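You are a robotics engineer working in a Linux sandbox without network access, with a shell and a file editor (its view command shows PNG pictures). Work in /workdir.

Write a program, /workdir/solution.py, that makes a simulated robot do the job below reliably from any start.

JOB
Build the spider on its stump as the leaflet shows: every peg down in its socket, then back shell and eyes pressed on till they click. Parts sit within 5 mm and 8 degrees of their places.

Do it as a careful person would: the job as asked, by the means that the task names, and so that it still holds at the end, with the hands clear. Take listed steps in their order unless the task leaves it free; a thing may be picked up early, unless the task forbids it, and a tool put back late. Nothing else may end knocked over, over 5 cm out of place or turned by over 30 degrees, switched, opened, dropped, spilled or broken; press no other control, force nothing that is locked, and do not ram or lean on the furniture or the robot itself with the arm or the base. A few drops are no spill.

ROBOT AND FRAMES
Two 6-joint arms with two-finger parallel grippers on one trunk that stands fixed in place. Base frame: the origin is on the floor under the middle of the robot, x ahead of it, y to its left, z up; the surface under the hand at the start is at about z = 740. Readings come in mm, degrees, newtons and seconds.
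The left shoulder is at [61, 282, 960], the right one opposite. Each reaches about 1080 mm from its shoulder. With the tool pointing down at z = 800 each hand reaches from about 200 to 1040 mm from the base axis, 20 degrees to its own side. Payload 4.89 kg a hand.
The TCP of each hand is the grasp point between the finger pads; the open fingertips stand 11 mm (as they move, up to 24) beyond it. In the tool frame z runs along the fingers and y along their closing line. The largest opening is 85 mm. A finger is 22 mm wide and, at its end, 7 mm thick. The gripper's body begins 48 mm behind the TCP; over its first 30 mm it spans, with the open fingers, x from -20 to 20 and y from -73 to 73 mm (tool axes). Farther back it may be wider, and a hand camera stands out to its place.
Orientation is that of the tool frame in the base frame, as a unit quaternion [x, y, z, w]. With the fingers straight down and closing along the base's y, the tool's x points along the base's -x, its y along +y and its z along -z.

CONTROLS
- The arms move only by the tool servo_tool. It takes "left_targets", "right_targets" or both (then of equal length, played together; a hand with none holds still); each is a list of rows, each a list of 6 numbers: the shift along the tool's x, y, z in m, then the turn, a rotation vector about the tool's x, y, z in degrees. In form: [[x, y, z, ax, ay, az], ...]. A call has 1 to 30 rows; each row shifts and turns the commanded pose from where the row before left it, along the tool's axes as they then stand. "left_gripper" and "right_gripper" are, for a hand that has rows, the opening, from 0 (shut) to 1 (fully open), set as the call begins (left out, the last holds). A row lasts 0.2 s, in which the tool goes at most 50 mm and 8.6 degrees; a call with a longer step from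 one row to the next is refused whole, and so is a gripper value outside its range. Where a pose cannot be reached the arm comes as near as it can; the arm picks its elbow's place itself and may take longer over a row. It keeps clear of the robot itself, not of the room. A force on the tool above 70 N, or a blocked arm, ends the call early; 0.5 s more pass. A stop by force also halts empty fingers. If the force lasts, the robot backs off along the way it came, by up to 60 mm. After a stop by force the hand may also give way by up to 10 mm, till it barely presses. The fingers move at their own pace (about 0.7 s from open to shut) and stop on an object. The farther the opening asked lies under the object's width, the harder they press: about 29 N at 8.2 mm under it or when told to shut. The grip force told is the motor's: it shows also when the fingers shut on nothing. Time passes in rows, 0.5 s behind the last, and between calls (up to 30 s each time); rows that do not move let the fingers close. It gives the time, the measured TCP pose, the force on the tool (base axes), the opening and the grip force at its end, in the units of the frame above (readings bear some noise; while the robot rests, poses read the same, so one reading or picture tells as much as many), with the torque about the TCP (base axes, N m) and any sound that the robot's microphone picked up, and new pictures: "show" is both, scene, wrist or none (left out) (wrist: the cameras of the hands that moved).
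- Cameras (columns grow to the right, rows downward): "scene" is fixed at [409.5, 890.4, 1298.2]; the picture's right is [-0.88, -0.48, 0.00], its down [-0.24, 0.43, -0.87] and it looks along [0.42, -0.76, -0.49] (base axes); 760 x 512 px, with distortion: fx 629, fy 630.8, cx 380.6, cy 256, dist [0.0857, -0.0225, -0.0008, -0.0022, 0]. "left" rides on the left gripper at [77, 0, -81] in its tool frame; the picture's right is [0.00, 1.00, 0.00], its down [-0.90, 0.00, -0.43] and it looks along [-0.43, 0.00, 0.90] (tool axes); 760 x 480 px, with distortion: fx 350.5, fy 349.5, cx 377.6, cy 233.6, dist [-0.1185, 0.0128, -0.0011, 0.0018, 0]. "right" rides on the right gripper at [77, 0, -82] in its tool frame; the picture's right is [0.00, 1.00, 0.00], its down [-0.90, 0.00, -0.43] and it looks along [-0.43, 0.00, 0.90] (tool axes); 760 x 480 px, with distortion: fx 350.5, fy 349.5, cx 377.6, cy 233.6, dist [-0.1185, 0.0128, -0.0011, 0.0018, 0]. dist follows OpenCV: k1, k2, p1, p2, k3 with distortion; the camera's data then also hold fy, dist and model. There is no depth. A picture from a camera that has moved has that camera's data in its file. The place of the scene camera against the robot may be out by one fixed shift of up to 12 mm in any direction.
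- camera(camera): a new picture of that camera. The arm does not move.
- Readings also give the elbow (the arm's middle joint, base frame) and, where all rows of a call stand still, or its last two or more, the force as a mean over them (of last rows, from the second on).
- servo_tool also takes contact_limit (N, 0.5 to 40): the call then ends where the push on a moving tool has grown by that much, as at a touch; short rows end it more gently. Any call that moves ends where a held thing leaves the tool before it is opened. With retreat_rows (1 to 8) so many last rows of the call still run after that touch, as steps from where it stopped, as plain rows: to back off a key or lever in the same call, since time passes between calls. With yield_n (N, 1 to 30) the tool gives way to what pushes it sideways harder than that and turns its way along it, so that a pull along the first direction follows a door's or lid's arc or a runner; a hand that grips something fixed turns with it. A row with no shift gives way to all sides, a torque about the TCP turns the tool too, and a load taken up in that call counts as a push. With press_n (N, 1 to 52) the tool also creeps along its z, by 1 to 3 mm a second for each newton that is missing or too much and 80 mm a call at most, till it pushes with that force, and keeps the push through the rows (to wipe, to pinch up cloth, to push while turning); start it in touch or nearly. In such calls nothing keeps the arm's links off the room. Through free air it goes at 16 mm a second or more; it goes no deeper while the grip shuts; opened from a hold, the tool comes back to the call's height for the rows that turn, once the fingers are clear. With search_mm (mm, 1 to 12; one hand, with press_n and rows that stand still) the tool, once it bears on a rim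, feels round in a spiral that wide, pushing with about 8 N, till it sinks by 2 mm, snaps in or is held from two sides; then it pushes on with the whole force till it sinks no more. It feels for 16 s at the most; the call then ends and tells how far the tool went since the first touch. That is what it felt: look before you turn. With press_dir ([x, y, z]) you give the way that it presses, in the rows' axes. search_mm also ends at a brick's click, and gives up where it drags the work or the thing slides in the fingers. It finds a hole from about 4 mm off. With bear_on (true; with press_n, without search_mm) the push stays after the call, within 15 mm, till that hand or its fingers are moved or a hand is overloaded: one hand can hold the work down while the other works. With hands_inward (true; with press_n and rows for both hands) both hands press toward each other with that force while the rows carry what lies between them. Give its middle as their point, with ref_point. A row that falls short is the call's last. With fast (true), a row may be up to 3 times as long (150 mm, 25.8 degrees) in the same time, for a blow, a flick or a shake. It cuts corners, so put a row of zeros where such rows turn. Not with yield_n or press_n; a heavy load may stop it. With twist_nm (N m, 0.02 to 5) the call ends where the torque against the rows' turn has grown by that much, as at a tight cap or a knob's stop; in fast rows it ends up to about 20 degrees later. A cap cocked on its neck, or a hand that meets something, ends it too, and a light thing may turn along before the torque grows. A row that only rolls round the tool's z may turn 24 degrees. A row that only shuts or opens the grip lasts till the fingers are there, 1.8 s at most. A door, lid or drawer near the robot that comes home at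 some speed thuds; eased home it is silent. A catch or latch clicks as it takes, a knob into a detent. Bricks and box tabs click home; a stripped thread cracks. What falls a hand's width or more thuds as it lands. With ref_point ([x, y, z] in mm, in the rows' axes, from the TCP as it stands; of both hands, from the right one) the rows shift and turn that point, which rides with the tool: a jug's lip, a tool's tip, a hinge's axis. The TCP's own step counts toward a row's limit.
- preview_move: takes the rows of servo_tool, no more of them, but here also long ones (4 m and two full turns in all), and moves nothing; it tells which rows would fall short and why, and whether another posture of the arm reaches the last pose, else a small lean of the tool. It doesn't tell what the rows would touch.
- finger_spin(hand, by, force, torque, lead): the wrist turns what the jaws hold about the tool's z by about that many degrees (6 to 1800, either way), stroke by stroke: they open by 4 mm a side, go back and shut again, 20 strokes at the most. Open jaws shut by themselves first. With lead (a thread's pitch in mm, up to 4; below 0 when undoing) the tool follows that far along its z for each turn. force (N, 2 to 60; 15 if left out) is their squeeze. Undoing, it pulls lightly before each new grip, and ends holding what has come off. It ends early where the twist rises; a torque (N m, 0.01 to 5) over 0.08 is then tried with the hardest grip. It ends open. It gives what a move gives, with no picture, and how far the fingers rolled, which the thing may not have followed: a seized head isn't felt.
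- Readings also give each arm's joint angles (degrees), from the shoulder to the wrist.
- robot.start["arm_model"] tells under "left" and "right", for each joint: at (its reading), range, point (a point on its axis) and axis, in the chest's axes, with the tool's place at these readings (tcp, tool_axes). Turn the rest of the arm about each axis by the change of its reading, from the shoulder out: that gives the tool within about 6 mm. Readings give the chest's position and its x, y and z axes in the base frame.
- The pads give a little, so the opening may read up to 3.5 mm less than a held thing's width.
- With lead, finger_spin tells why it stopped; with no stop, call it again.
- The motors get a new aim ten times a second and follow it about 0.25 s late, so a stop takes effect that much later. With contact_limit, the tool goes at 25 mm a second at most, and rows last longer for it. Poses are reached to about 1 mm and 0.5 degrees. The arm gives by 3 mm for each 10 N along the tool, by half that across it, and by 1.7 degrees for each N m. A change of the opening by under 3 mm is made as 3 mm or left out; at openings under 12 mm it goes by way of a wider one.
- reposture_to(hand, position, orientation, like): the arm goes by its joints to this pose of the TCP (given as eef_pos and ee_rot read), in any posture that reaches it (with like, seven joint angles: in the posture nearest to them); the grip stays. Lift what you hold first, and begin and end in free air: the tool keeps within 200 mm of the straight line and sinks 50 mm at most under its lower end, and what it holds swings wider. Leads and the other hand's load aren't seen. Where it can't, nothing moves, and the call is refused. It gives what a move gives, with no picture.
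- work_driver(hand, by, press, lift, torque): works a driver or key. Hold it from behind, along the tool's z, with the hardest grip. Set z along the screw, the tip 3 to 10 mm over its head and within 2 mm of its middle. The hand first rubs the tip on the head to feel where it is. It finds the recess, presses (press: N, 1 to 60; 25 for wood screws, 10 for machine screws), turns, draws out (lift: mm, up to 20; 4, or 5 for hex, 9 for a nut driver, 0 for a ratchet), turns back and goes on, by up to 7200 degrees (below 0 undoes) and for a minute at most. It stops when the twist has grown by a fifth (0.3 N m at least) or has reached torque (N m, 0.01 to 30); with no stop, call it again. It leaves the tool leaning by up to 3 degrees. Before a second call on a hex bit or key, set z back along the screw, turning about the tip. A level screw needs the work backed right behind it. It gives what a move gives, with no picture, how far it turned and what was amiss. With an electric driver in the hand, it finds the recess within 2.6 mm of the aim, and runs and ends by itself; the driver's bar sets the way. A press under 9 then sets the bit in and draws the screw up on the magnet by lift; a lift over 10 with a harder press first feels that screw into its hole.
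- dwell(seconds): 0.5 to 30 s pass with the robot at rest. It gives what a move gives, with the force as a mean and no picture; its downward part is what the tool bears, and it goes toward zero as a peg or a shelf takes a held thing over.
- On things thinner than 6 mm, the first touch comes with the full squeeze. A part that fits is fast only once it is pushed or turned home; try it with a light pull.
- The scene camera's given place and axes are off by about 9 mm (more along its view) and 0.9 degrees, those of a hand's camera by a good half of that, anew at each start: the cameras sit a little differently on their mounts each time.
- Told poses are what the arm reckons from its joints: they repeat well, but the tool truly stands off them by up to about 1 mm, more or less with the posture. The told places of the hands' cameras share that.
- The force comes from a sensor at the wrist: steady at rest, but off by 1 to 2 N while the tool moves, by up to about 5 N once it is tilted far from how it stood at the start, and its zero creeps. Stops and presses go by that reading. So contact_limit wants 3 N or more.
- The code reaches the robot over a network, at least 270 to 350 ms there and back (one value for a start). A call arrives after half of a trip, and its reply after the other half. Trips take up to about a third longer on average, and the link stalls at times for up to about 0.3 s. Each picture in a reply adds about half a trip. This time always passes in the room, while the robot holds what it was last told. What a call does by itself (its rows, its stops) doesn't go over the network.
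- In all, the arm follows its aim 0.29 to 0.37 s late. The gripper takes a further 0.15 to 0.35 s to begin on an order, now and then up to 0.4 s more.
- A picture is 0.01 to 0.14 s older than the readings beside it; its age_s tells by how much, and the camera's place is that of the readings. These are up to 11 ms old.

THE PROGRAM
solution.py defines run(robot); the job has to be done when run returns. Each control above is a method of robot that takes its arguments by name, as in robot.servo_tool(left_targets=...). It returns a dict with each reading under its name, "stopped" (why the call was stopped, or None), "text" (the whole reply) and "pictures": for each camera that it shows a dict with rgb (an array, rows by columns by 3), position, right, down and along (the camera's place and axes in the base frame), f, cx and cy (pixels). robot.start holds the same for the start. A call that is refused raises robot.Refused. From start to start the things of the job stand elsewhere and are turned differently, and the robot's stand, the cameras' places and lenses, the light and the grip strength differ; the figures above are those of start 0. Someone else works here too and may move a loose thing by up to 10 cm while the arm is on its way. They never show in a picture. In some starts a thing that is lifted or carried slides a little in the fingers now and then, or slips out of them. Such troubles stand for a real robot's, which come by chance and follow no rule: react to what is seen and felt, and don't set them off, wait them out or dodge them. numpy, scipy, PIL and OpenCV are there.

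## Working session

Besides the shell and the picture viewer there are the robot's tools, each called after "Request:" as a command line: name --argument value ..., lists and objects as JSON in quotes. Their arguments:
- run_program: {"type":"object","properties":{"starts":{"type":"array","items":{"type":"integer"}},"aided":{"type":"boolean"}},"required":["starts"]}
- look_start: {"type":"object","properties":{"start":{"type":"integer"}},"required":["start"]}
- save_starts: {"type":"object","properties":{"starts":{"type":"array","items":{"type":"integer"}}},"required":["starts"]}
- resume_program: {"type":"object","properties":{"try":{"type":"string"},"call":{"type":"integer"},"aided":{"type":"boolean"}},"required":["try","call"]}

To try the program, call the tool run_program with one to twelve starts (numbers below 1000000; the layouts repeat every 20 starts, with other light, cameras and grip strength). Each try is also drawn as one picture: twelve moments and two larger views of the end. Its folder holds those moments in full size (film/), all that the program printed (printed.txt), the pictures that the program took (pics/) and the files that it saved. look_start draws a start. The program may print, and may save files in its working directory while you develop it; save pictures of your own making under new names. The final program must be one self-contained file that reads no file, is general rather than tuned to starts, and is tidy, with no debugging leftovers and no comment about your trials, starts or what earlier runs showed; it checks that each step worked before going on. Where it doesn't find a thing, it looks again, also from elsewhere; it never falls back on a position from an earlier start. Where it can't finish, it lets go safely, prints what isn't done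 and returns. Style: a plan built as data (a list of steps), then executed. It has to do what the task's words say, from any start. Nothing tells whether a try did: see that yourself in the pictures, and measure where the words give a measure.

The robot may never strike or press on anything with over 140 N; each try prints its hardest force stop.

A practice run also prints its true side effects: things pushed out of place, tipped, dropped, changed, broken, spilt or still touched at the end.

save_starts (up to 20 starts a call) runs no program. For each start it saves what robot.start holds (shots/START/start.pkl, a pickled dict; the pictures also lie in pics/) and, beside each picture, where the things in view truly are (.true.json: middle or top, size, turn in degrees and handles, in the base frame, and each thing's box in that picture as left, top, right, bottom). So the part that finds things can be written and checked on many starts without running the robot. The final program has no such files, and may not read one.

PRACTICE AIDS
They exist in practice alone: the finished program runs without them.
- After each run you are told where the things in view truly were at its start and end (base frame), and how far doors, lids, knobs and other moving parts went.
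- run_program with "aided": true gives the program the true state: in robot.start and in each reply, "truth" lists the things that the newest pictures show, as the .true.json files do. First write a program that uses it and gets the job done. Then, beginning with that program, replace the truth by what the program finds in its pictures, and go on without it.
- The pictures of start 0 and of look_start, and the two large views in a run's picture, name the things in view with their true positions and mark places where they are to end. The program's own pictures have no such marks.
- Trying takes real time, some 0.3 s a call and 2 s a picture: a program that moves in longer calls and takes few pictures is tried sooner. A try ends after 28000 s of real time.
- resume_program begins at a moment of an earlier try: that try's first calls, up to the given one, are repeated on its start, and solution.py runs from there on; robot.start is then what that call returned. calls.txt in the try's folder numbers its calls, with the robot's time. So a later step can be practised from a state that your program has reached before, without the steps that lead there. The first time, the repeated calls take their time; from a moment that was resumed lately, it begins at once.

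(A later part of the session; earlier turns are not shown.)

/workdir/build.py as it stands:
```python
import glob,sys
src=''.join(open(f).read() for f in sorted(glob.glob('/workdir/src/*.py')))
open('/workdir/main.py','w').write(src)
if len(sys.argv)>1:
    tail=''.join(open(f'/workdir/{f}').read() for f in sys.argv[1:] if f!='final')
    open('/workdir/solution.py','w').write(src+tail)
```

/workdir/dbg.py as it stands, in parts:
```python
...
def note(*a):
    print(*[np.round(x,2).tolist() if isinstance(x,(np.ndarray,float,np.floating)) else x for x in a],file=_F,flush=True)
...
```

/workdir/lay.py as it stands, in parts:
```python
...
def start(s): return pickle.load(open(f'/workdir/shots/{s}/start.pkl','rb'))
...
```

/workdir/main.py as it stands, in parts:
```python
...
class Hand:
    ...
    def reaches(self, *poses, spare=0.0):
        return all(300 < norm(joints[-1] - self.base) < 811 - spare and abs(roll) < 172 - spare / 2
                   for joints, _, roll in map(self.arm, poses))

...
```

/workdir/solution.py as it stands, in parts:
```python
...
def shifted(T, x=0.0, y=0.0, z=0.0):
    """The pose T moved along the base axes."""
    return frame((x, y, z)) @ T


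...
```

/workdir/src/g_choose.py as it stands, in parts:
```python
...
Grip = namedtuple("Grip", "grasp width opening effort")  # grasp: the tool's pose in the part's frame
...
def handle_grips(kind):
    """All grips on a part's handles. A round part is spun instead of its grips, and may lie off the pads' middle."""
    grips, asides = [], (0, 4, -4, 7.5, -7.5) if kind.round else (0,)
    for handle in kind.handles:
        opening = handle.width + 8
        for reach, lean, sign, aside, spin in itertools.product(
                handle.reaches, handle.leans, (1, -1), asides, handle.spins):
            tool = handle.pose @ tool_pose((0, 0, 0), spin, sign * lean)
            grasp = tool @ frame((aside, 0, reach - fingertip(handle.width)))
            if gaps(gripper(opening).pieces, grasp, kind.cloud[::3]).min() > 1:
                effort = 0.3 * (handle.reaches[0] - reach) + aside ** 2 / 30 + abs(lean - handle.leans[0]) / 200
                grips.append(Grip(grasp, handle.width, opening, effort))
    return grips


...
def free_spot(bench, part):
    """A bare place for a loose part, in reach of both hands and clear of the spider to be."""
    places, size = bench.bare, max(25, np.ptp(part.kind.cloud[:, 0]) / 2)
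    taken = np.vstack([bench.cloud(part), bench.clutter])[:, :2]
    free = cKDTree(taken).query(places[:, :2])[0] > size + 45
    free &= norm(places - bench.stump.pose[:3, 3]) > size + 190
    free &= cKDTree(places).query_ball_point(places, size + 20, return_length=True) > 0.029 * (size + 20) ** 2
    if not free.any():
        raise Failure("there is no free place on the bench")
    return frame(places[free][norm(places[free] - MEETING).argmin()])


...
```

```bash
cd /workdir && cat src/h_act.py src/i_run.py
```

```text
# ---------------------------------------------------------------- seeing a part again

SEEN = 0.5  # the share of its outline that must be borne out for a part to count as seen
CLOSE_REACHES = (8, 5, 3, 2, 1.5)
SIDES = [(0, 5), (70, 10), (-70, 10), (0, 30), (35, 30), (-35, 30), (130, 10), (-130, 10)]  # yaw, lean


def look_round(bench, point, distance, hands=None):
    """Pictures of a point from up to four sides."""
    cloud = bench.cloud()
    stations = {hand: [tool for tool in (aimed(point, distance, *side) for side in SIDES)
                       if crowding(bench, hand, tool, 85, cloud) < 4][:4] for hand in hands or bench.hands}
    hand = max(stations, key=lambda hand: (len(stations[hand]), hand.side * point[1]))
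    bench.use(hand)
    views = []
    for tool in sorted(stations[hand], key=lambda tool: hand.angles(tool)[0]):
        hand.travel(tool, 85)
        views.append(hand.look())
    return views


def locate(bench, views, part, span):
    """Look for a part within span mm of where it was, and lying as it did; tells whether it was seen."""
    kind, bodies = part.kind, bench.bodies(part.pose, part)
    matches = [] if part.fallen else search_near(views, kind, part.pose, span, 0 if kind.round else 8, 3, 8.0)
    guesses = [part.pose] + [pose for _, pose in matches if bench.vacant(part, pose)]
    fit = best_fit(fit_pose(views, kind, pose, slack(kind), bodies, CLOSE_REACHES) for pose in guesses)
    if fit.support > SEEN:
        part.pose = fit.pose
    return fit.support > SEEN


def spot_lying(bench, part, views, point, span, guesses=()):
    """The best fit of a part that may lie in any way within span mm of a point."""
    kind, known = part.kind, cKDTree(bench.cloud(part))
    for view in views:  # nothing else has the colour of a round part
        view.mask([thing.body for thing in bench.things(part) if thing.kind is kind or not kind.round], 5)
    best, fit = 0.0, Fit(None, 0.0)
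    for guess in [*guesses, *search_freely(views, kind, lattice((*point[:2], BENCH_Z + 45), (span, span, 42), 3), 20)]:
        if not kind.round:
            guess = polish(views, kind, guess, (1.5, 1.5, 1.5, 5, 5, 5))
        room = (4, 4, 4, 12, 12, 0 if kind.round else 12)
        trial = fit_pose(views, kind, guess, room, bench.bodies(guess, part), (6, 4, 3, 2, 1.5), kind.hold)
        cloud = apply(trial.pose, kind.cloud)
        height = cloud[:, 2].min() - BENCH_Z
        borne = ramp(min(height, known.query(cloud)[0].min()), 8, 3) * ramp(height, -9, -4)
        merit = trial.support * borne * colour_score(views, kind.inner, trial.pose[None])[0] ** 0.5
        if merit > best and bench.vacant(part, trial.pose):
            best, fit = merit, trial
    return fit


def settled(kind, pose):
    """A round part's pose made exact if it stands or lies on the bench."""
    for angle in (0, 90, 180) if kind.round else ():
        exact = frame(apply(pose, kind.hold)) @ upright_along(pose[:3, 2]) @ frame(pitch=angle - tilt(pose))
        exact = exact @ frame(-kind.hold)
        height = apply(exact, kind.cloud)[:, 2].min() - BENCH_Z
        if abs(tilt(pose) - angle) < 12 and abs(height) < 3:
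            return shifted(exact, z=-height)
    return pose


def seek(bench, part):
    """Find a part that has fallen or been moved: from high up, further and further afield, then from close by."""
    last = np.r_[part.core[:2], BENCH_Z + 20]
    points = lattice((790, 0, BENCH_Z + 20), (150, 450), 300)
    for point in [last, *points[norm(points - last).argsort()]]:
        views = look_round(bench, point, 300)
        fit = spot_lying(bench, part, views, point, 220) if len(views) > 1 else Fit(None, 0.0)
        if fit.support > 0.3:
            point = apply(fit.pose, part.kind.cloud.mean(0))
            close = look_round(bench, point, 190, [views[0].hand])
            fit = spot_lying(bench, part, close if len(close) > 2 else close + views, point, 70, [fit.pose])
        if fit.support > SEEN:
            part.pose, part.lost = settled(part.kind, fit.pose), False
            return
    raise Failure(f"the {part.kind.name} is not to be seen")


def seated(bench, views, part, seat):
    """Whether the pictures show a part down on a seat; its pose becomes what they show."""
    kind, bodies = part.kind, bench.bodies(seat, part)
    if kind.round:
        guesses, room = [shifted(seat, z=z) for z in (0, 5)], (1, 1, 1, 1, 1, 0)
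    else:
        guesses, room = [seat @ frame((0, 0, z), pitch=1 + 0.55 * z) for z in (0, 6, PEG_LENGTH)], (1, 1, 1.5, 2, 2, 2)
    fit = best_fit(fit_pose(views, kind, pose, room, bodies) for pose in guesses)
    off = untwist(inv(seat) @ fit.pose)
    if fit.support > SEEN:
        part.pose = fit.pose
    return fit.support > SEEN and norm(off[:3]) < 3 and norm(off[3:]) < 5


# ---------------------------------------------------------------- taking a part

def close_on(hand, tool, grip):
    """Go in round a part and shut the fingers; if it is not between them, draw back. Tells whether it is."""
    hand.move(backed(tool, 25))
    if hand.feel(tool, 6, 8):
        hand.move(backed(hand.pose, 1.5))
    if norm(hand.pose[:3, 3] - tool[:3, 3]) < 3.5 and abs(hand.grip(0) - grip.width) < 3:
        return True
    hand.grip(grip.opening)
    hand.move(backed(hand.pose, HOVER), step=15)
    return False


def take(bench, choose):
    """Pick up the part of a choice, choosing anew if it has been moved; gives the choice."""
    for _ in range(5):
        choice = choose()
        hand, part, grip = choice.hand, choice.part, choice.grip
        if hand is None:
            part.lost = True
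            raise Failure(f"no hand can get at the {part.kind.name}")
        bench.use(hand)
        part.pose = expected = part.pose @ frame(yaw=choice.spin)
        hand.travel(backed(part.pose @ grip.grasp, HOVER), grip.opening)
        view = hand.look()
        if not (locate(bench, [view], part, 8) or locate(bench, [view], part, 130)):
            part.missed.append(grip)
            seek(bench, part)
        elif norm(part.pose[:3, 3] - expected[:3, 3]) < 6:
            if not close_on(hand, part.pose @ grip.grasp, grip):
                part.missed.append(grip)
                continue
            view = hand.look()
            fit = fit_pose([view], part.kind, part.pose, 0.4 * slack(part.kind), bench.bodies(part.pose, part))
            hand.hold(part, inv(fit.pose if fit.support > SEEN else part.pose) @ view.tool)
            hand.move(shifted(hand.pose, z=18), step=5)
            return choice
    raise Failure(f"the {part.kind.name} could not be taken")


def side_look(bench, hand, room):
    """The pose of the part in this hand's fingers, as the other hand's camera has it."""
    kind, view, tool = hand.part.kind, bench.other(hand).look(), hand.measured()
    held, holder = tool @ inv(hand.grasp), [(gripper(round(hand.opening)).pieces, tool)]
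    view.mask(holder, 1)
    guesses = [held] + [polish([view], kind, held, scale * np.array(room)) for scale in (0.5, 1, 2)]
    fit = best_fit(fit_pose([view], kind, pose, room, holder, CLOSE_REACHES, kind.hold) for pose in guesses)
    if fit.support < 0.4:
        raise Failure(f"the {kind.name} is not to be seen in the fingers")
    return fit.pose


def inspect(bench, hand):
    """Find how a pegged part lies in the fingers: its tilt from the side, then its place from the hand's camera."""
    kind, other, pivot = hand.part.kind, bench.other(hand), frame(hand.part.kind.hold)
    rolls = (0, 10, -10) if kind is ABDOMEN else (0,)  # a bar cannot roll between the pads
    play = 0.5 + max(rolls) / 2
    pose = frame(MEETING, roll=-45 * hand.side) @ inv(pivot)
    hand.travel(pose @ hand.grasp)
    other.travel(aimed(apply(pose, kind.hold * (1, 1, 0.3)), 210, 90 * hand.side, 15), 85)
    view, seen = hand.look(), side_look(bench, hand, (4, 2, 4, 2 * play, 8, 2 * play))
    other.park()
    held = view.tool @ inv(hand.grasp) @ pivot
    x, _, z, _, pitch, _ = untwist(inv(held) @ seen @ pivot)
    guesses = [held @ twist((x + dx, 0, z, roll, pitch, 0)) @ inv(pivot) for dx in (0, -2, 2) for roll in rolls]
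    room = (2, 0.3, 0.5, play, 0.2, play)
    hand.grasp = inv(best_fit(fit_pose([view], kind, T, room, pivot=kind.hold) for T in guesses).pose) @ view.tool


def pass_on(bench, choice):
    """Pass the held part to the other hand; gives that hand's choice."""
    giver, then = choice.hand, choice.then
    taker, grip = then.hand, then.grip
    giver.travel(shifted(giver.pose, *(MEETING - giver.pose[:3, 3])))
    giver.move(choice.goal @ choice.grip.grasp)
    taker.travel(backed(choice.goal @ grip.grasp, 2 * HOVER), grip.opening)
    for _ in range(3):
        pose = side_look(bench, giver, (3, 3, 3, 6, 6, 6))
        giver.grasp = inv(pose) @ giver.measured()
        taker.move(backed(pose @ grip.grasp, 2 * HOVER))
        if close_on(taker, pose @ grip.grasp, grip):
            taker.hold(choice.part, grip.grasp)
            giver.release(8)
            giver.move(backed(giver.pose, HOVER))
            giver.park()
            return then
    taker.park()
    raise Failure(f"the {choice.part.kind.name} could not be passed to the other hand")


def set_down(hand, pose):
    """Lower the held part till the bench bears it, and let go."""
    tool = pose @ hand.grasp
    hand.travel(shifted(tool, z=25))
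    hand.feel(shifted(tool, z=-8), 4, 2)
    part = hand.part
    hand.release()
    if part.kind.round and tilt(pose) < 30:
        part.pose = frame((*part.core[:2], BENCH_Z))
    part.lost = part.fallen or not part.kind.round


def empty_hands(bench):
    """Lay whatever a hand still holds on a free spot."""
    for hand in bench.hands:
        part = hand.part
        if part:
            bench.use(hand)
            pose = tool_pose((0, 0, 0), hand.arm(hand.home)[1]) @ inv(hand.grasp)
            if part.kind.round and tilt(pose) < STEEPEST:
                pose = frame(yaw=heading(pose))
            cloud = apply(pose, part.kind.cloud)
            foot = np.r_[cloud[:, :2].mean(0), cloud[:, 2].min()]
            set_down(hand, shifted(pose, *(free_spot(bench, part)[:3, 3] - foot)))


# ---------------------------------------------------------------- fitting a part

DEPTHS = (11.0, 9.9, 8.8, 7.0, 4.5, 2.0, -0.6)  # heights of a peg's shoulder over its socket, step by step
AIMS = [(0, 0), (0, 0), (0, 0), (0.7, 0), (-0.7, 0), (0, 0.7), (0, -0.7), (0, 0),
        (0.8, 0.7), (-0.8, -0.7), (-0.8, 0.7), (0.8, -0.7)]


def sight(bench, hand, goal):
    """Hold the part over its goal and see both in one picture; gives the seat, and whether the part has not slid."""
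    part, kind = hand.part, hand.part.kind
    seat = inv(bench.stump.pose) @ goal
    eye = (hand.grasp @ CAMERA_ON_TOOL)[:3, 3]
    ahead = 15 if kind.round else -12 + 28.5 * eye[0] / (eye[2] + PEG_LENGTH)  # a peg shows against the grey plate
    tools = [hand.stump @ seat @ frame((x, 0, 40)) @ hand.grasp for x in (ahead, 0)]
    hand.travel(tools[not hand.reaches(tools[0], raised(tools[0]), spare=3)])
    view = hand.look()
    part.pose = view.tool @ inv(hand.grasp)
    room = (0.3, 0.3, 1, 0.5, 1.5, 0) if kind.round else (0.5, 0.3, 0.5, 0.5, 1.5, 0.5)
    held = fit_pose([view], kind, part.pose, room, bench.bodies(goal, part), pivot=kind.hold)
    steady = held.support > (0.63 if kind.stand is RACK else SEEN) and norm(held.pose[:3, 3] - part.pose[:3, 3]) < 1.5
    if held.support > SEEN:
        hand.grasp = inv(held.pose) @ view.tool
    room = (0.6, 0.6, 0.2, 0.05, 0.05, 0.3)
    stump = fit_pose([view], STUMP, hand.stump, room, bench.bodies(goal, bench.stump), (3, 2, 1.5))
    return stump.pose @ seat, steady


def probe(bench, hand, seat):
    """Lower a peg into its socket by small steps, since a few newtons turn the part in the fingers."""
    tool = seat @ frame((0.25, 0, 0)) @ hand.grasp
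    hand.move(shifted(tool, z=20), shifted(tool, z=13.5), step=8)
    hand.servo([STILL] * 4)
    rest = hand.force
    for height in DEPTHS:
        hand.servo(hand.rows([shifted(tool, z=height)], 5) + [STILL] * 3)
        if (hand.force - rest)[2] > 2.2:
            break
    return height < 3 and seated(bench, [hand.look()], hand.part, seat)


def press(hand, seat):
    """Set a cap on its stud and press, harder and harder, till it clicks."""
    tool, clicks = seat @ hand.grasp, hand.clicks
    hand.move(shifted(tool, z=20), shifted(tool, z=10), step=8)
    hand.feel(shifted(tool, z=-2), 4, 1)

    def on_top():
        return hand.clicks == clicks and hand.measured()[2, 3] - tool[2, 3] > 3.2

    if on_top():
        hand.push(10, search_mm=3)
    if on_top():
        return False
    for force in (12, 18, 24, 30, 36):
        if hand.clicks == clicks:
            hand.push(force)
    return hand.clicks > clicks


def place_peg(bench, hand, goal):
    """Put the held part's peg into the goal's socket and let go; tells whether it is seen to sit there."""
    part = hand.part
    for tries, aim in enumerate(AIMS):
        seat, steady = sight(bench, hand, goal)
        if not steady or tries in (2, 7):
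            inspect(bench, hand)
            seat, _ = sight(bench, hand, goal)
        if probe(bench, hand, seat @ frame((*aim, 0))):
            hand.release()
            return seated(bench, [hand.look()], part, seat)
        hand.move(shifted(hand.pose, z=16), step=5)
    raise Failure(f"the {part.kind.name} would not go into its socket")


def place_cap(bench, hand, goal):
    """Press the held part on the goal's stud till it clicks, and let go."""
    part = hand.part
    for aim in AIMS[1:7]:
        seat, steady = sight(bench, hand, goal)
        if not steady:
            raise Failure(f"the {part.kind.name} has slid in the fingers")
        if press(hand, seat @ frame((*aim, 0))):
            hand.release()
            return True
        hand.move(shifted(hand.pose, z=16), step=5)
    raise Failure(f"the {part.kind.name} would not click on")


# ---------------------------------------------------------------- the plan

SPARE_TRIES = 7


def shift_part(bench, choose):
    """Take a part and bring it to the goal of the choice: a seat, or else a spot on the bench."""
    choice = take(bench, choose)
    part, kind = choice.part, choice.part.kind
    if choice.then:
        choice = pass_on(bench, choice)
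        if not kind.round:
            inspect(bench, choice.hand)
    if choice.goal is None:
        empty_hands(bench)
    elif choice.goal[2, 3] < SEAT_Z - 10:
        set_down(choice.hand, choice.goal)
    elif (place_cap if kind.round else place_peg)(bench, choice.hand, choice.goal):
        part.seat = inv(bench.stump.pose) @ choice.goal
    else:
        part.lost = True


def work_off(bench, pending, choose):
    """Shift parts till nothing is pending; after a mishap, empty the hands and find the parts again."""
    for _ in range(len(pending()) + SPARE_TRIES):
        try:
            empty_hands(bench)
            for part in bench.parts:
                if part.lost:
                    seek(bench, part)
            if pending():
                shift_part(bench, lambda: choose(pending()))
            if not pending():
                return
        except Failure as trouble:
            print(f"Trying again: {trouble}.")
    raise Failure("the tries are used up")


def clear(bench):
    """Move the loose parts that lie where the limbs will stand, or too close to them to be taken later."""
    spider = np.vstack([apply(bench.stump.pose @ seat, kind.cloud) for kind in SEATS for seat in SEATS[kind]])

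    def in_the_way():
        return [part for part in bench.parts if part.kind.round
                and (part.lost or norm(spider[:, :2] - part.pose[:2, 3]).min() < 28 + part.kind.width)]

    work_off(bench, in_the_way, lambda parts: rescue_choice(bench, parts[0]))


def fit(bench, kind):
    """Fill every seat of a kind with a part."""
    def empty_seats():
        filled = [part.seat[:3, 3] for part in bench.of_kind(kind) if part.seat is not None]
        return [seat for seat in SEATS[kind] if all(norm(seat[:3, 3] - place) > 1 for place in filled)]

    work_off(bench, empty_seats, lambda seats: next_choice(bench, kind, seats))


def unseated(bench):
    """The fitted parts that a look round the spider does not show on their seats."""
    parts = [part for part in bench.parts if part.seat is not None]
    for distance in (260, 210):
        views = look_round(bench, bench.stump.pose[:3, 3], distance) if parts else []
        parts = [part for part in parts if not seated(bench, views, part, views[0].hand.stump @ part.seat)]
    return parts


def check_pegs(bench):
    """Fit anew whatever does not sit right, while the shell still leaves the pegs free."""
    for _ in range(3):
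        parts = unseated(bench)
        if not parts:
            return
        for part in parts:
            part.seat = None
        for kind in dict.fromkeys(part.kind for part in parts):
            fit(bench, kind)
    raise Failure("not every peg is seen to be down")


def check_all(bench):
    parts = unseated(bench)
    if parts:
        raise Failure("not seen to sit right: " + ", ".join(part.kind.name for part in parts))


def withdraw(bench):
    empty_hands(bench)
    for hand in bench.hands:
        hand.park()


SEATS = {ABDOMEN: ABDOMEN_SOCKETS, LONG_LEG: LONG_SOCKETS, SHORT_LEG: SHORT_SOCKETS, FEELER: FEELER_SOCKETS,
         SHELL: SHELL_SEATS, EYE: EYE_SEATS}
PLAN = [
    ("find the stump and the parts", survey),
    ("clear the bench round the stump", clear),
    ("fit the abdomen", fit, ABDOMEN),
    ("fit the long legs", fit, LONG_LEG),
    ("fit the short legs", fit, SHORT_LEG),
    ("fit the feelers", fit, FEELER),
    ("check that every peg is down", check_pegs),
    ("press on the back shell", fit, SHELL),
    ("press on the eyes", fit, EYE),
    ("check the whole spider", check_all),
    ("take the hands away", withdraw),
]


def run(robot):
    bench = Bench(robot)
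    for done, (_, step, *arguments) in enumerate(PLAN):
        try:
            step(bench, *arguments)
        except Failure as trouble:
            print(f"Stopped: {trouble}. Not done: " + "; ".join(name for name, *_ in PLAN[done:-1]))
            with contextlib.suppress(Failure):
                withdraw(bench)
            return
    print("The spider is built.")
```

```bash
cd /workdir && cat dbg.py exp6.py rep.py rep2.py t44.py t23.py
```

```text
# ---- development only
import pickle as _pk, time as _time, sys as _sys
_LOG=[];_F=open('dev.txt','w')
def note(*a):
    print(*[np.round(x,2).tolist() if isinstance(x,(np.ndarray,float,np.floating)) else x for x in a],file=_F,flush=True)
_picture=Hand.picture;_servo=Hand.servo;_fit=fit_pose;_NC=[0]
def _who(n=2):
    f=_sys._getframe(n);out=[]
    while f and len(out)<2:
        nm=f.f_code.co_name
        if not nm.startswith(('_','<')) and nm not in('look','move','travel','grip','feel','best_fit','g','ch'): out.append(nm)
        f=f.f_back
    return '<'.join(out)
def _dpicture(self):
    v=_picture(self);v.tag=len(_LOG);pic=dict(v.lens);cv2.imwrite(f'v{v.tag}.png',pic['rgb'][:,:,::-1],[16,1]);pic['rgb']=None
    tr=self.reading.get('truth')
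    _LOG.append(dict(hand=self.name,pic=pic,w=self.opening,mount=self.mount.copy(),stump=self.stump,truth=tr,t=self.reading['time_s'],who=_who(),fits=[],call=_NC[0],
        part=self.part and self.part.kind.name,grasp=self.grasp))
    note(f'[{v.tag}] call',_NC[0],_who(),self.name,self.reading['time_s'],v.tool[:3,3].round(1),'w',self.opening)
    return v
def _dservo(self,rows,opening=None,**o):
    r=_servo(self,rows,opening,**o);_NC[0]+=1
    ex=[l[:200] for l in self.reading['text'].split('\n') if not l.startswith(('left','right','chest','time')) and 'picture' not in l[:30] and not l.startswith('truth')]
    if ex or r: note('   ! call',_NC[0],self.reading['time_s'],_who(),[e[:75] if 'changed by as much' in e else e for e in ex],self.measured()[:3,3].round(1),self.force,self.opening)
    elif _who().startswith(('probe','press','push')): note('     ',_who(),self.measured()[:3,3].round(1),self.force,self.opening)
    return r
def _dfit(views,model,pose,*a,**k):
    r=_fit(views,model,pose,*a,**k);nm=getattr(model,'name','stump' if model is STUMP else 'pads');w=_who()
    if 'calibrate' not in w and 'find_parts' not in w and 'spot_lying' not in w:
        note('   fit',w,nm,[v.tag for v in views],'d',untwist(inv(pose)@r.pose),'s',r.support,'at',r.pose[:3,3].round(1))
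    for v in views: _LOG[v.tag]['fits'].append((nm,pose,r.pose,r.support,w))
    return r
def _wrap(name):
    f=globals()[name]
    def g(bench,hand,*a):
        g0=hand.grasp;K=hand.part.kind;n=len(_LOG)
        try: return f(bench,hand,*a)
        finally:
            c=frame(K.hold);sup=[x[3] for e in _LOG[n:] for x in e['fits'] if x[0]==K.name]
            note('   HELD',name,K.name,len(_LOG)-1,untwist(inv(c)@g0@inv(hand.grasp)@c),max(sup,default=0.))
    globals()[name]=g
_wrap('sight');_wrap('inspect')
_take=take
def take(bench,choose):
    def ch():
        t=_time.process_time();c=choose()
        note('CHOICE',c.part.kind.name,c.part.core,'tilt',round(tilt(c.part.pose)),'cost',float(c.cost),c.hand and (c.hand.name,c.grip.width,'lean',round(leaning(c.grip.grasp)),'goal',c.goal is not None and (c.goal[:3,3].round().tolist(),round(tilt(c.goal))),'pass' if c.then else ''),round(_time.process_time()-t))
        if c.part.fallen: _LOG[-1]['state']=_state(bench,c.part)
        return c
    return _take(bench,ch)
_spot=spot_lying
def spot_lying(bench,part,views,point,span,*a):
    r=_spot(bench,part,views,point,span,*a);note('SPOT',part.kind.name,point,300 if span>100 else 190,r.support,r.pose is not None and (apply(r.pose,part.kind.hold).round(1).tolist(),round(tilt(r.pose))))
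    _LOG[-1].setdefault('spots',[]).append(dict(kind=part.kind.name,pose=r.pose,views=[v.tag for v in views],point=point,span=span,state=_state(bench,part)));return r
def _state(bench,part):
    nm=lambda k:getattr(k,'name',None) or {STUMP:'stump',RACK:'rack',CRADLE:'cradle'}[k]
    return dict(things=[(nm(t.kind),t.pose,t.seat,t is part) for t in bench.things()],bare=bench.bare.astype(np.int16),clutter=bench.clutter.astype(np.int16),base=[h.base for h in bench.hands])
_print=print
def print(*a,**k):
    _print(*a,**k)
    if 'file' not in k: _print('PRINT',*a,file=_F,flush=True)
Hand.picture=_dpicture;Hand.servo=_dservo;fit_pose=_dfit
def _save(): _pk.dump(_LOG,open('log.pkl','wb'))
_run=run
def run(robot):
    try: _run(robot)
    except BaseException:
        import traceback;note(traceback.format_exc());print(traceback.format_exc()[-600:])
    finally: _save()
_close_on=close_on
def close_on(hand,tool,grip):
    _g=hand.grip;first=[1]
    def g(o):
        r=_g(o)
        if o==0:
            note('   CLOSE',hand.name,'want',grip.width,'got',r,'off',untwist(inv(tool)@hand.measured()))
            if abs(r-grip.width)>=3: hand.look()
        return r
    hand.grip=g
    try: return _close_on(hand,tool,grip)
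    finally: del hand.grip
_sight=sight;_DROPPED=set();_RNG=[None]
def sight(bench,hand,goal):
    k=hand.part.kind
    if k not in _DROPPED:
        _DROPPED.add(k);f=_RNG[0].uniform(0.1,1.15)
        way=hand.path([raised(hand.pose),raised(goal@hand.grasp)],10)
        hand.travel(way[int(min(f,1)*(len(way)-1))])
        if f>1: hand.move(goal@frame((10,0,40))@hand.grasp)
        note('DROP',k.name,f,apply(hand.pose@inv(hand.grasp),k.hold))
        hand.grip(hand.width+9);hand.grip(0)
    return _sight(bench,hand,goal)
def _run(robot):
    global SPARE_TRIES
    SPARE_TRIES=4
    bench=Bench(robot);survey(bench);clear(bench);_RNG[0]=rng=np.random.default_rng(int(abs(robot.start['left_eef_pos'][0])*10))
    for kind in SEATS:
        SEATS[kind]=[SEATS[kind][rng.integers(len(SEATS[kind]))]]
        try: fit(bench,kind);print('FITTED',kind.name)
        except Failure as e:
            print('GIVEN UP',kind.name,e)
            for h in bench.hands:
                if h.part: h.part=None;h.grip(60)
            for p in bench.parts: p.lost=False
    check_all(bench)
import sys,re,glob
for d in sys.argv[1:]:
  for f in sorted(glob.glob(f'/workdir/runs/{d}*/dev.txt')):
    L=open(f).read().split('\n');out=[];ok=0;kind=''
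    for i,l in enumerate(L):
        m=re.match(r'   HELD (\w+) (.*?) (\d+) (\[.*?\]) ([\d.]+)',l)
        if m:
            d=eval(m[4]);n=0
            for q in L[i+1:]:
                if q.startswith('['):break
                n+=q.startswith('      pr')
            big=max(map(abs,d[:3]))>.8 or abs(d[4])>1.5 or float(m[5])<.6
            if m[1] in('examine','inspect'): out.append(f"EX{m[3]}:{float(m[5]):.2f}({','.join(f'{x:.0f}' for x in d)})")
            elif big or (m[2][:2] not in('ba','ey') and n<9): out.append(f"{m[2][:2]}{m[3]}:{float(m[5]):.2f}({d[0]:.1f},{d[2]:.1f},{d[4]:.1f})n{n}")
            else: ok+=1
        if l.startswith('   !') and 'snap' not in l and 'changed by as much' not in l: out.append('\n     '+l[4:200]+'\n    ')
        if l.startswith(('SPOT','PRINT','DROP')) and 'is built' not in l: out.append('\n     '+l[:170])
        if l.startswith('CHOICE'):
            m=re.search(r"'goal', \(\[.*?, .*?, ([\d.]+)\]",l)
            if not m or not 775<float(m[1])<805 or 'pass' in l: out.append('\n     '+l.replace("'",'')[:170])
    t=[l for l in L if l.startswith('[')][-1].split()[5]
    print('==',f.split('/')[-2],'t',t,'plain',ok,'snaps',sum('snap' in l for l in L),' '.join(out),'|',open(f[:-7]+'printed.txt').read().split('Not done')[0].strip().split('\n')[-1][-200:])
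import sys,re,glob
for d in sys.argv[1:]:
  for f in sorted(glob.glob(f'/workdir/runs/{d}*/dev.txt')):
    print('==',f.split('/')[-2]);last='';k=0;seen={}
    for l in open(f).read().split('\n'):
        m=re.match(r'\[(\d+)\]',l)
        if m: k=m[1]
        o=None
        if l.startswith('DROP'): o='\n'+l;seen={}
        m=re.match(r'SPOT (.*?) \[.*?\] (\d+) ([\d.]+) (.*)',l)
        if m and (m[2]!='300' or float(m[3])>.3): o=f"S{m[2]}@{k}:{m[3]}{m[4].replace(' ','')}"
        if l.startswith('CHOICE') and ('pass' in l or 'None' in l or not re.search(r"'goal', \(\[.*?, .*?, 7[89]\d\.0\]",l) or int(re.search(r'tilt (\d+)',l)[1])>10): o='C'+re.sub(r"[' ]",'',l[l.index('tilt'):]).replace('cost',' ')
        m=re.match(r'   CLOSE (\w+) want ([\d.]+) got ([\d.]+) off (.*)',l)
        if m and abs(float(m[2])-float(m[3]))>2: o=f'CLOSE@{k} {m[2]}/{m[3]} {m[4]}'
        if l.startswith('PRINT') and not any(x in l for x in('no hand','not to be seen.')): o='<'+l[6:60].replace('Trying again: the ','')+f'@{k}>'
        if o:
            key=re.sub(r'[\d.@-]+','',o)[:14];seen[key]=seen.get(key,0)+1
            if seen[key]<=3 and o!=last: print(o,end=' ')
            last=o
    print()
from t23 import *
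def built(s,upto):
    b=world(s)
    for K,seats in SEATS.items():
        if K is upto: break
        for p,seat in zip(b.of_kind(K),seats): p.pose=b.stump.pose@seat;p.seat=seat
    return b
def t(c):
    if c.hand and c.goal is None: return f'LAY{c.cost:.0f}{c.hand.name[0]}w{c.grip.width:.0f}'
    return txt(c).split(' tilt')[0].replace(' ','')
rng=np.random.default_rng(int(sys.argv[1]))
for K in [KINDS[k] for k in sys.argv[2:]]:
    out=[];T=time.time()
    for n in range(24):
        b=built(1+n%19,K);p=b.of_kind(K)[0];ns=rng.integers(len(SEATS[K]))
        for q,seat in list(zip(b.of_kind(K),SEATS[K]))[1:ns+1]: q.pose=b.stump.pose@seat;q.seat=seat
        seats=SEATS[K][:1]+SEATS[K][ns+1:];cl=cKDTree(b.cloud(p))
        while 1:
            R={ABDOMEN:frame(roll=rng.uniform(0,360))}.get(K,frame(roll=rng.choice([90,-90])))
            P=frame((rng.normal(800,100),b.stump.pose[1,3]+rng.normal(0,170),0),rng.uniform(0,360))@R@frame(-K.cloud.mean(0));P[2,3]+=739.7-apply(P,K.cloud)[:,2].min()
            if cl.query(apply(P,K.cloud))[0].min()>3 and norm(apply(P,K.cloud)[:,:2]-b.stump.pose[:2,3]).min()>57: break
        p.pose=P;c=next_choice(b,K,seats);o=t(c)
        if c.hand and c.goal is None:
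            pose=tool_pose((0,0,0),c.hand.arm(c.hand.home)[1])@inv(c.grip.grasp)
            if K is not ABDOMEN: pose=frame(yaw=heading(pose),roll=90*np.sign(pose[2,1]))
            cloud=apply(pose,K.cloud);p.pose=shifted(pose,*(free_spot(b,p)[:3,3]-np.r_[cloud[:,:2].mean(0),cloud[:,2].min()]));o+='>'+t(next_choice(b,K,seats))
        if not c.hand: o+=str((apply(P,K.cloud).mean(0)-b.stump.pose[:3,3])[:2].round())
        out.append(o)
    print(K.name,*out,round(time.time()-T),flush=True)
from t20 import *
def world(s):
    d=start(s);b=Bench(Rb(d));th=things(s)
    Y=np.mean([t['centre'][1] for t in th if 'feeler' in t['name']])
    b.stump=Part(STUMP,frame((825,Y,782)));b.fixtures=[b.stump]
    for t in th:
        K=NM.get(t['name'])
        if K is None: continue
        P=frame((*truthpose(t),740 if K.round else 782),0,0 if K.round or K is ABDOMEN else 1);b.parts.append(Part(K,P))
        if K.stand:b.fixtures.append(Part(K.stand,frame(P[:3,3])))
    b.bare=lattice(*WORK_AREA,10)+(0,0,740);b.bare=b.bare[b.bare[:,0]>540]
    return b
def lean(c): return round(np.degrees(np.arctan2(c.grip.grasp[0,2],-c.grip.grasp[2,2])))
def txt(c):
    if not c.hand: return 'NONE'
    T=c.part.pose@frame(yaw=c.spin)@c.grip.grasp
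    return f"{c.cost:.1f}{c.hand.name[0].upper()}{lean(c)}"+(f"@{c.hand.angles(T)[0]:.0f}/{c.hand.angles(c.goal@c.grip.grasp)[0]:.0f}" if c.part.kind.round else '')+(f" w{c.grip.width} tilt{leaning(T):.0f} then {txt(c.then)}" if c.then else '')+(f' tip{tilt(c.goal):.0f} e{c.grip.effort:.1f}' if not c.then and tilt(c.goal)>5 else '')
if __name__=='__main__':
  for s in map(int,sys.argv[1:]):
    b=world(s);t=time.time();out=[]
    spider = np.vstack([apply(b.stump.pose @ seat, kind.cloud) for kind in SEATS for seat in SEATS[kind]])
    for p in b.parts:
        if p.kind.round and norm(spider[:, :2] - p.pose[:2, 3]).min() < 28 + p.kind.width:
            c=rescue_choice(b,p);out.append(f"stage {p.kind.name} {p.pose[:2,3]}:{txt(c)} ({time.time()-t:.0f}s)");p.pose=c.goal
    for K,seats in SEATS.items():
        for k in range(len(seats)):
            c=next_choice(b,K,seats[k:]);out.append(f"{K.name[:2]}:{txt(c)}")
            if c.goal[2,3]<770:
                c.part.pose=c.goal;c=next_choice(b,K,seats[k:]);out.append(f"+{txt(c)}")
            c.part.pose=c.goal;c.part.seat=1
    print(s,b.stump.pose[1,3],*out,round(time.time()-t),flush=True)
```

```bash
cd /workdir && python3 - <<'E'
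import re
p='src/g_choose.py';s=open(p).read()
s=s.replace("""    free &= cKDTree(places).query_ball_point(places, size + 20, return_length=True) > 0.029 * (size + 20) ** 2
""","""    room = cKDTree(places).query_ball_point(places, size + 20, return_length=True)
    free &= room > 0.9 * room.max(initial=0)
""")
s=s.replace("""                effort = 0.3 * (handle.reaches[0] - reach) + aside ** 2 / 30 + abs(lean - handle.leans[0]) / 200
                grips.append(Grip(grasp, handle.width, opening, effort))""","""                effort = 0.3 * (handle.reaches[0] - reach) + aside ** 2 / 30 + abs(lean - handle.leans[0]) / 200
                grips.append(Grip(grasp, handle.width, opening, effort + 4 / (handle.width - 4)))""")
open(p,'w').write(s)
E
python3 build.py dbg.py && (timeout 560 python3 t44.py 1 feeler "short leg" > tmp/a.txt 2>&1 & timeout 560 python3 t44.py 2 "long leg" > tmp/b.txt 2>&1; wait; cat tmp/a.txt tmp/b.txt | cut -c1-1200)
```

```text
feeler 14.1R123w19.0 NONE[-99. -28.] NONE[-42. -72.] NONE[ 187. -189.] LAY23lw19>12.4R-101w8.0 15.2R123w19.0 11.8L160w8.0 12.5R-134w8.0 11.9L127w8.0 11.9L160w8.0 LAY23rw10>11.7L127w8.0 11.8L127w8.0 NONE[ 230. -170.] NONE[-30.  87.] 14.1R123w19.0 NONE[-88.  39.] LAY22rw19>11.8L127w8.0 11.8L160w8.0 11.8L160w8.0 NONE[ 156. -102.] 12.1L160w8.0 11.8L160w8.0 LAY22rw19>11.8L127w8.0 NONE[ 285. -119.] 23
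short leg 12.1R-125w8.0 12.6R-125w8.0 14.2L57w19.0 NONE[ 61. -82.] NONE[119.   0.] NONE[ 119. -108.] 12.1R-92w8.0 12.2R123w19.0 NONE[89.  3.] 12.1L169w8.0 12.1L169w8.0 NONE[  77. -114.] 12.1R-92w8.0 LAY23lw11>11.8R-92w8.0 12.1R123w19.0 LAY22lw19>11.9R123w19.0 NONE[152.  13.] 15.3R-93w10.8 NONE[230. -16.] NONE[ 193. -236.] 13.1L169w8.0 NONE[69. 97.] 11.9L169w8.0 12.1R-125w8.0 26
long leg LAY22rw19>13.9L24w19.0 11.6R123w19.0 13.8R123w19.0 11.6L173w8.0 11.1R-122w8.0 NONE[152.  60.] 10.8R123w19.0 11.0L173w8.0 NONE[221.  54.] LAY23rw19>10.7L57w19.0 15.0L173w8.0 11.4R-89w8.0 14.3R-122w8.0 11.6L140w8.0 LAY23rw11>11.0L57w19.0 11.5L140w8.0 11.1L173w8.0 NONE[  56. -188.] NONE[128. 126.] 13.4R123w19.0 NONE[107.  51.] LAY23rw11>13.6L57w19.0 10.8R123w19.0 LAY23rw19>10.7L57w19.0 27
```

```bash
cd /workdir && python3 - <<'E'
s=open('exp6.py').read()
s=s.replace("            for p in bench.parts: p.lost=False\n","            bench.parts=[p for p in bench.parts if not p.lost and (p.kind is not kind or p.seat is not None)]\n")
s=s.replace("def _run(robot):","""_press=press;_OFF=set()
def press(hand,seat):
    if hand.part not in _OFF:
        _OFF.add(hand.part);a=_RNG[0].uniform(0,6.28);r=_RNG[0].uniform(1.0,1.8);seat=shifted(seat,r*np.cos(a),r*np.sin(a));note('OFFSET',r,a)
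    ok=_press(hand,seat);note('PRESS',hand.part.kind.name,ok);return ok
def _run(robot):""")
s=s.replace("int(abs(robot.start['left_eef_pos'][0])*10)","int(abs(robot.start['left_eef_pos'][0])*10)+1")
open('exp6.py','w').write(s)
E
python3 build.py dbg.py exp6.py && python3 -c "import ast;ast.parse(open('solution.py').read())"
```

```text
(no output)
```

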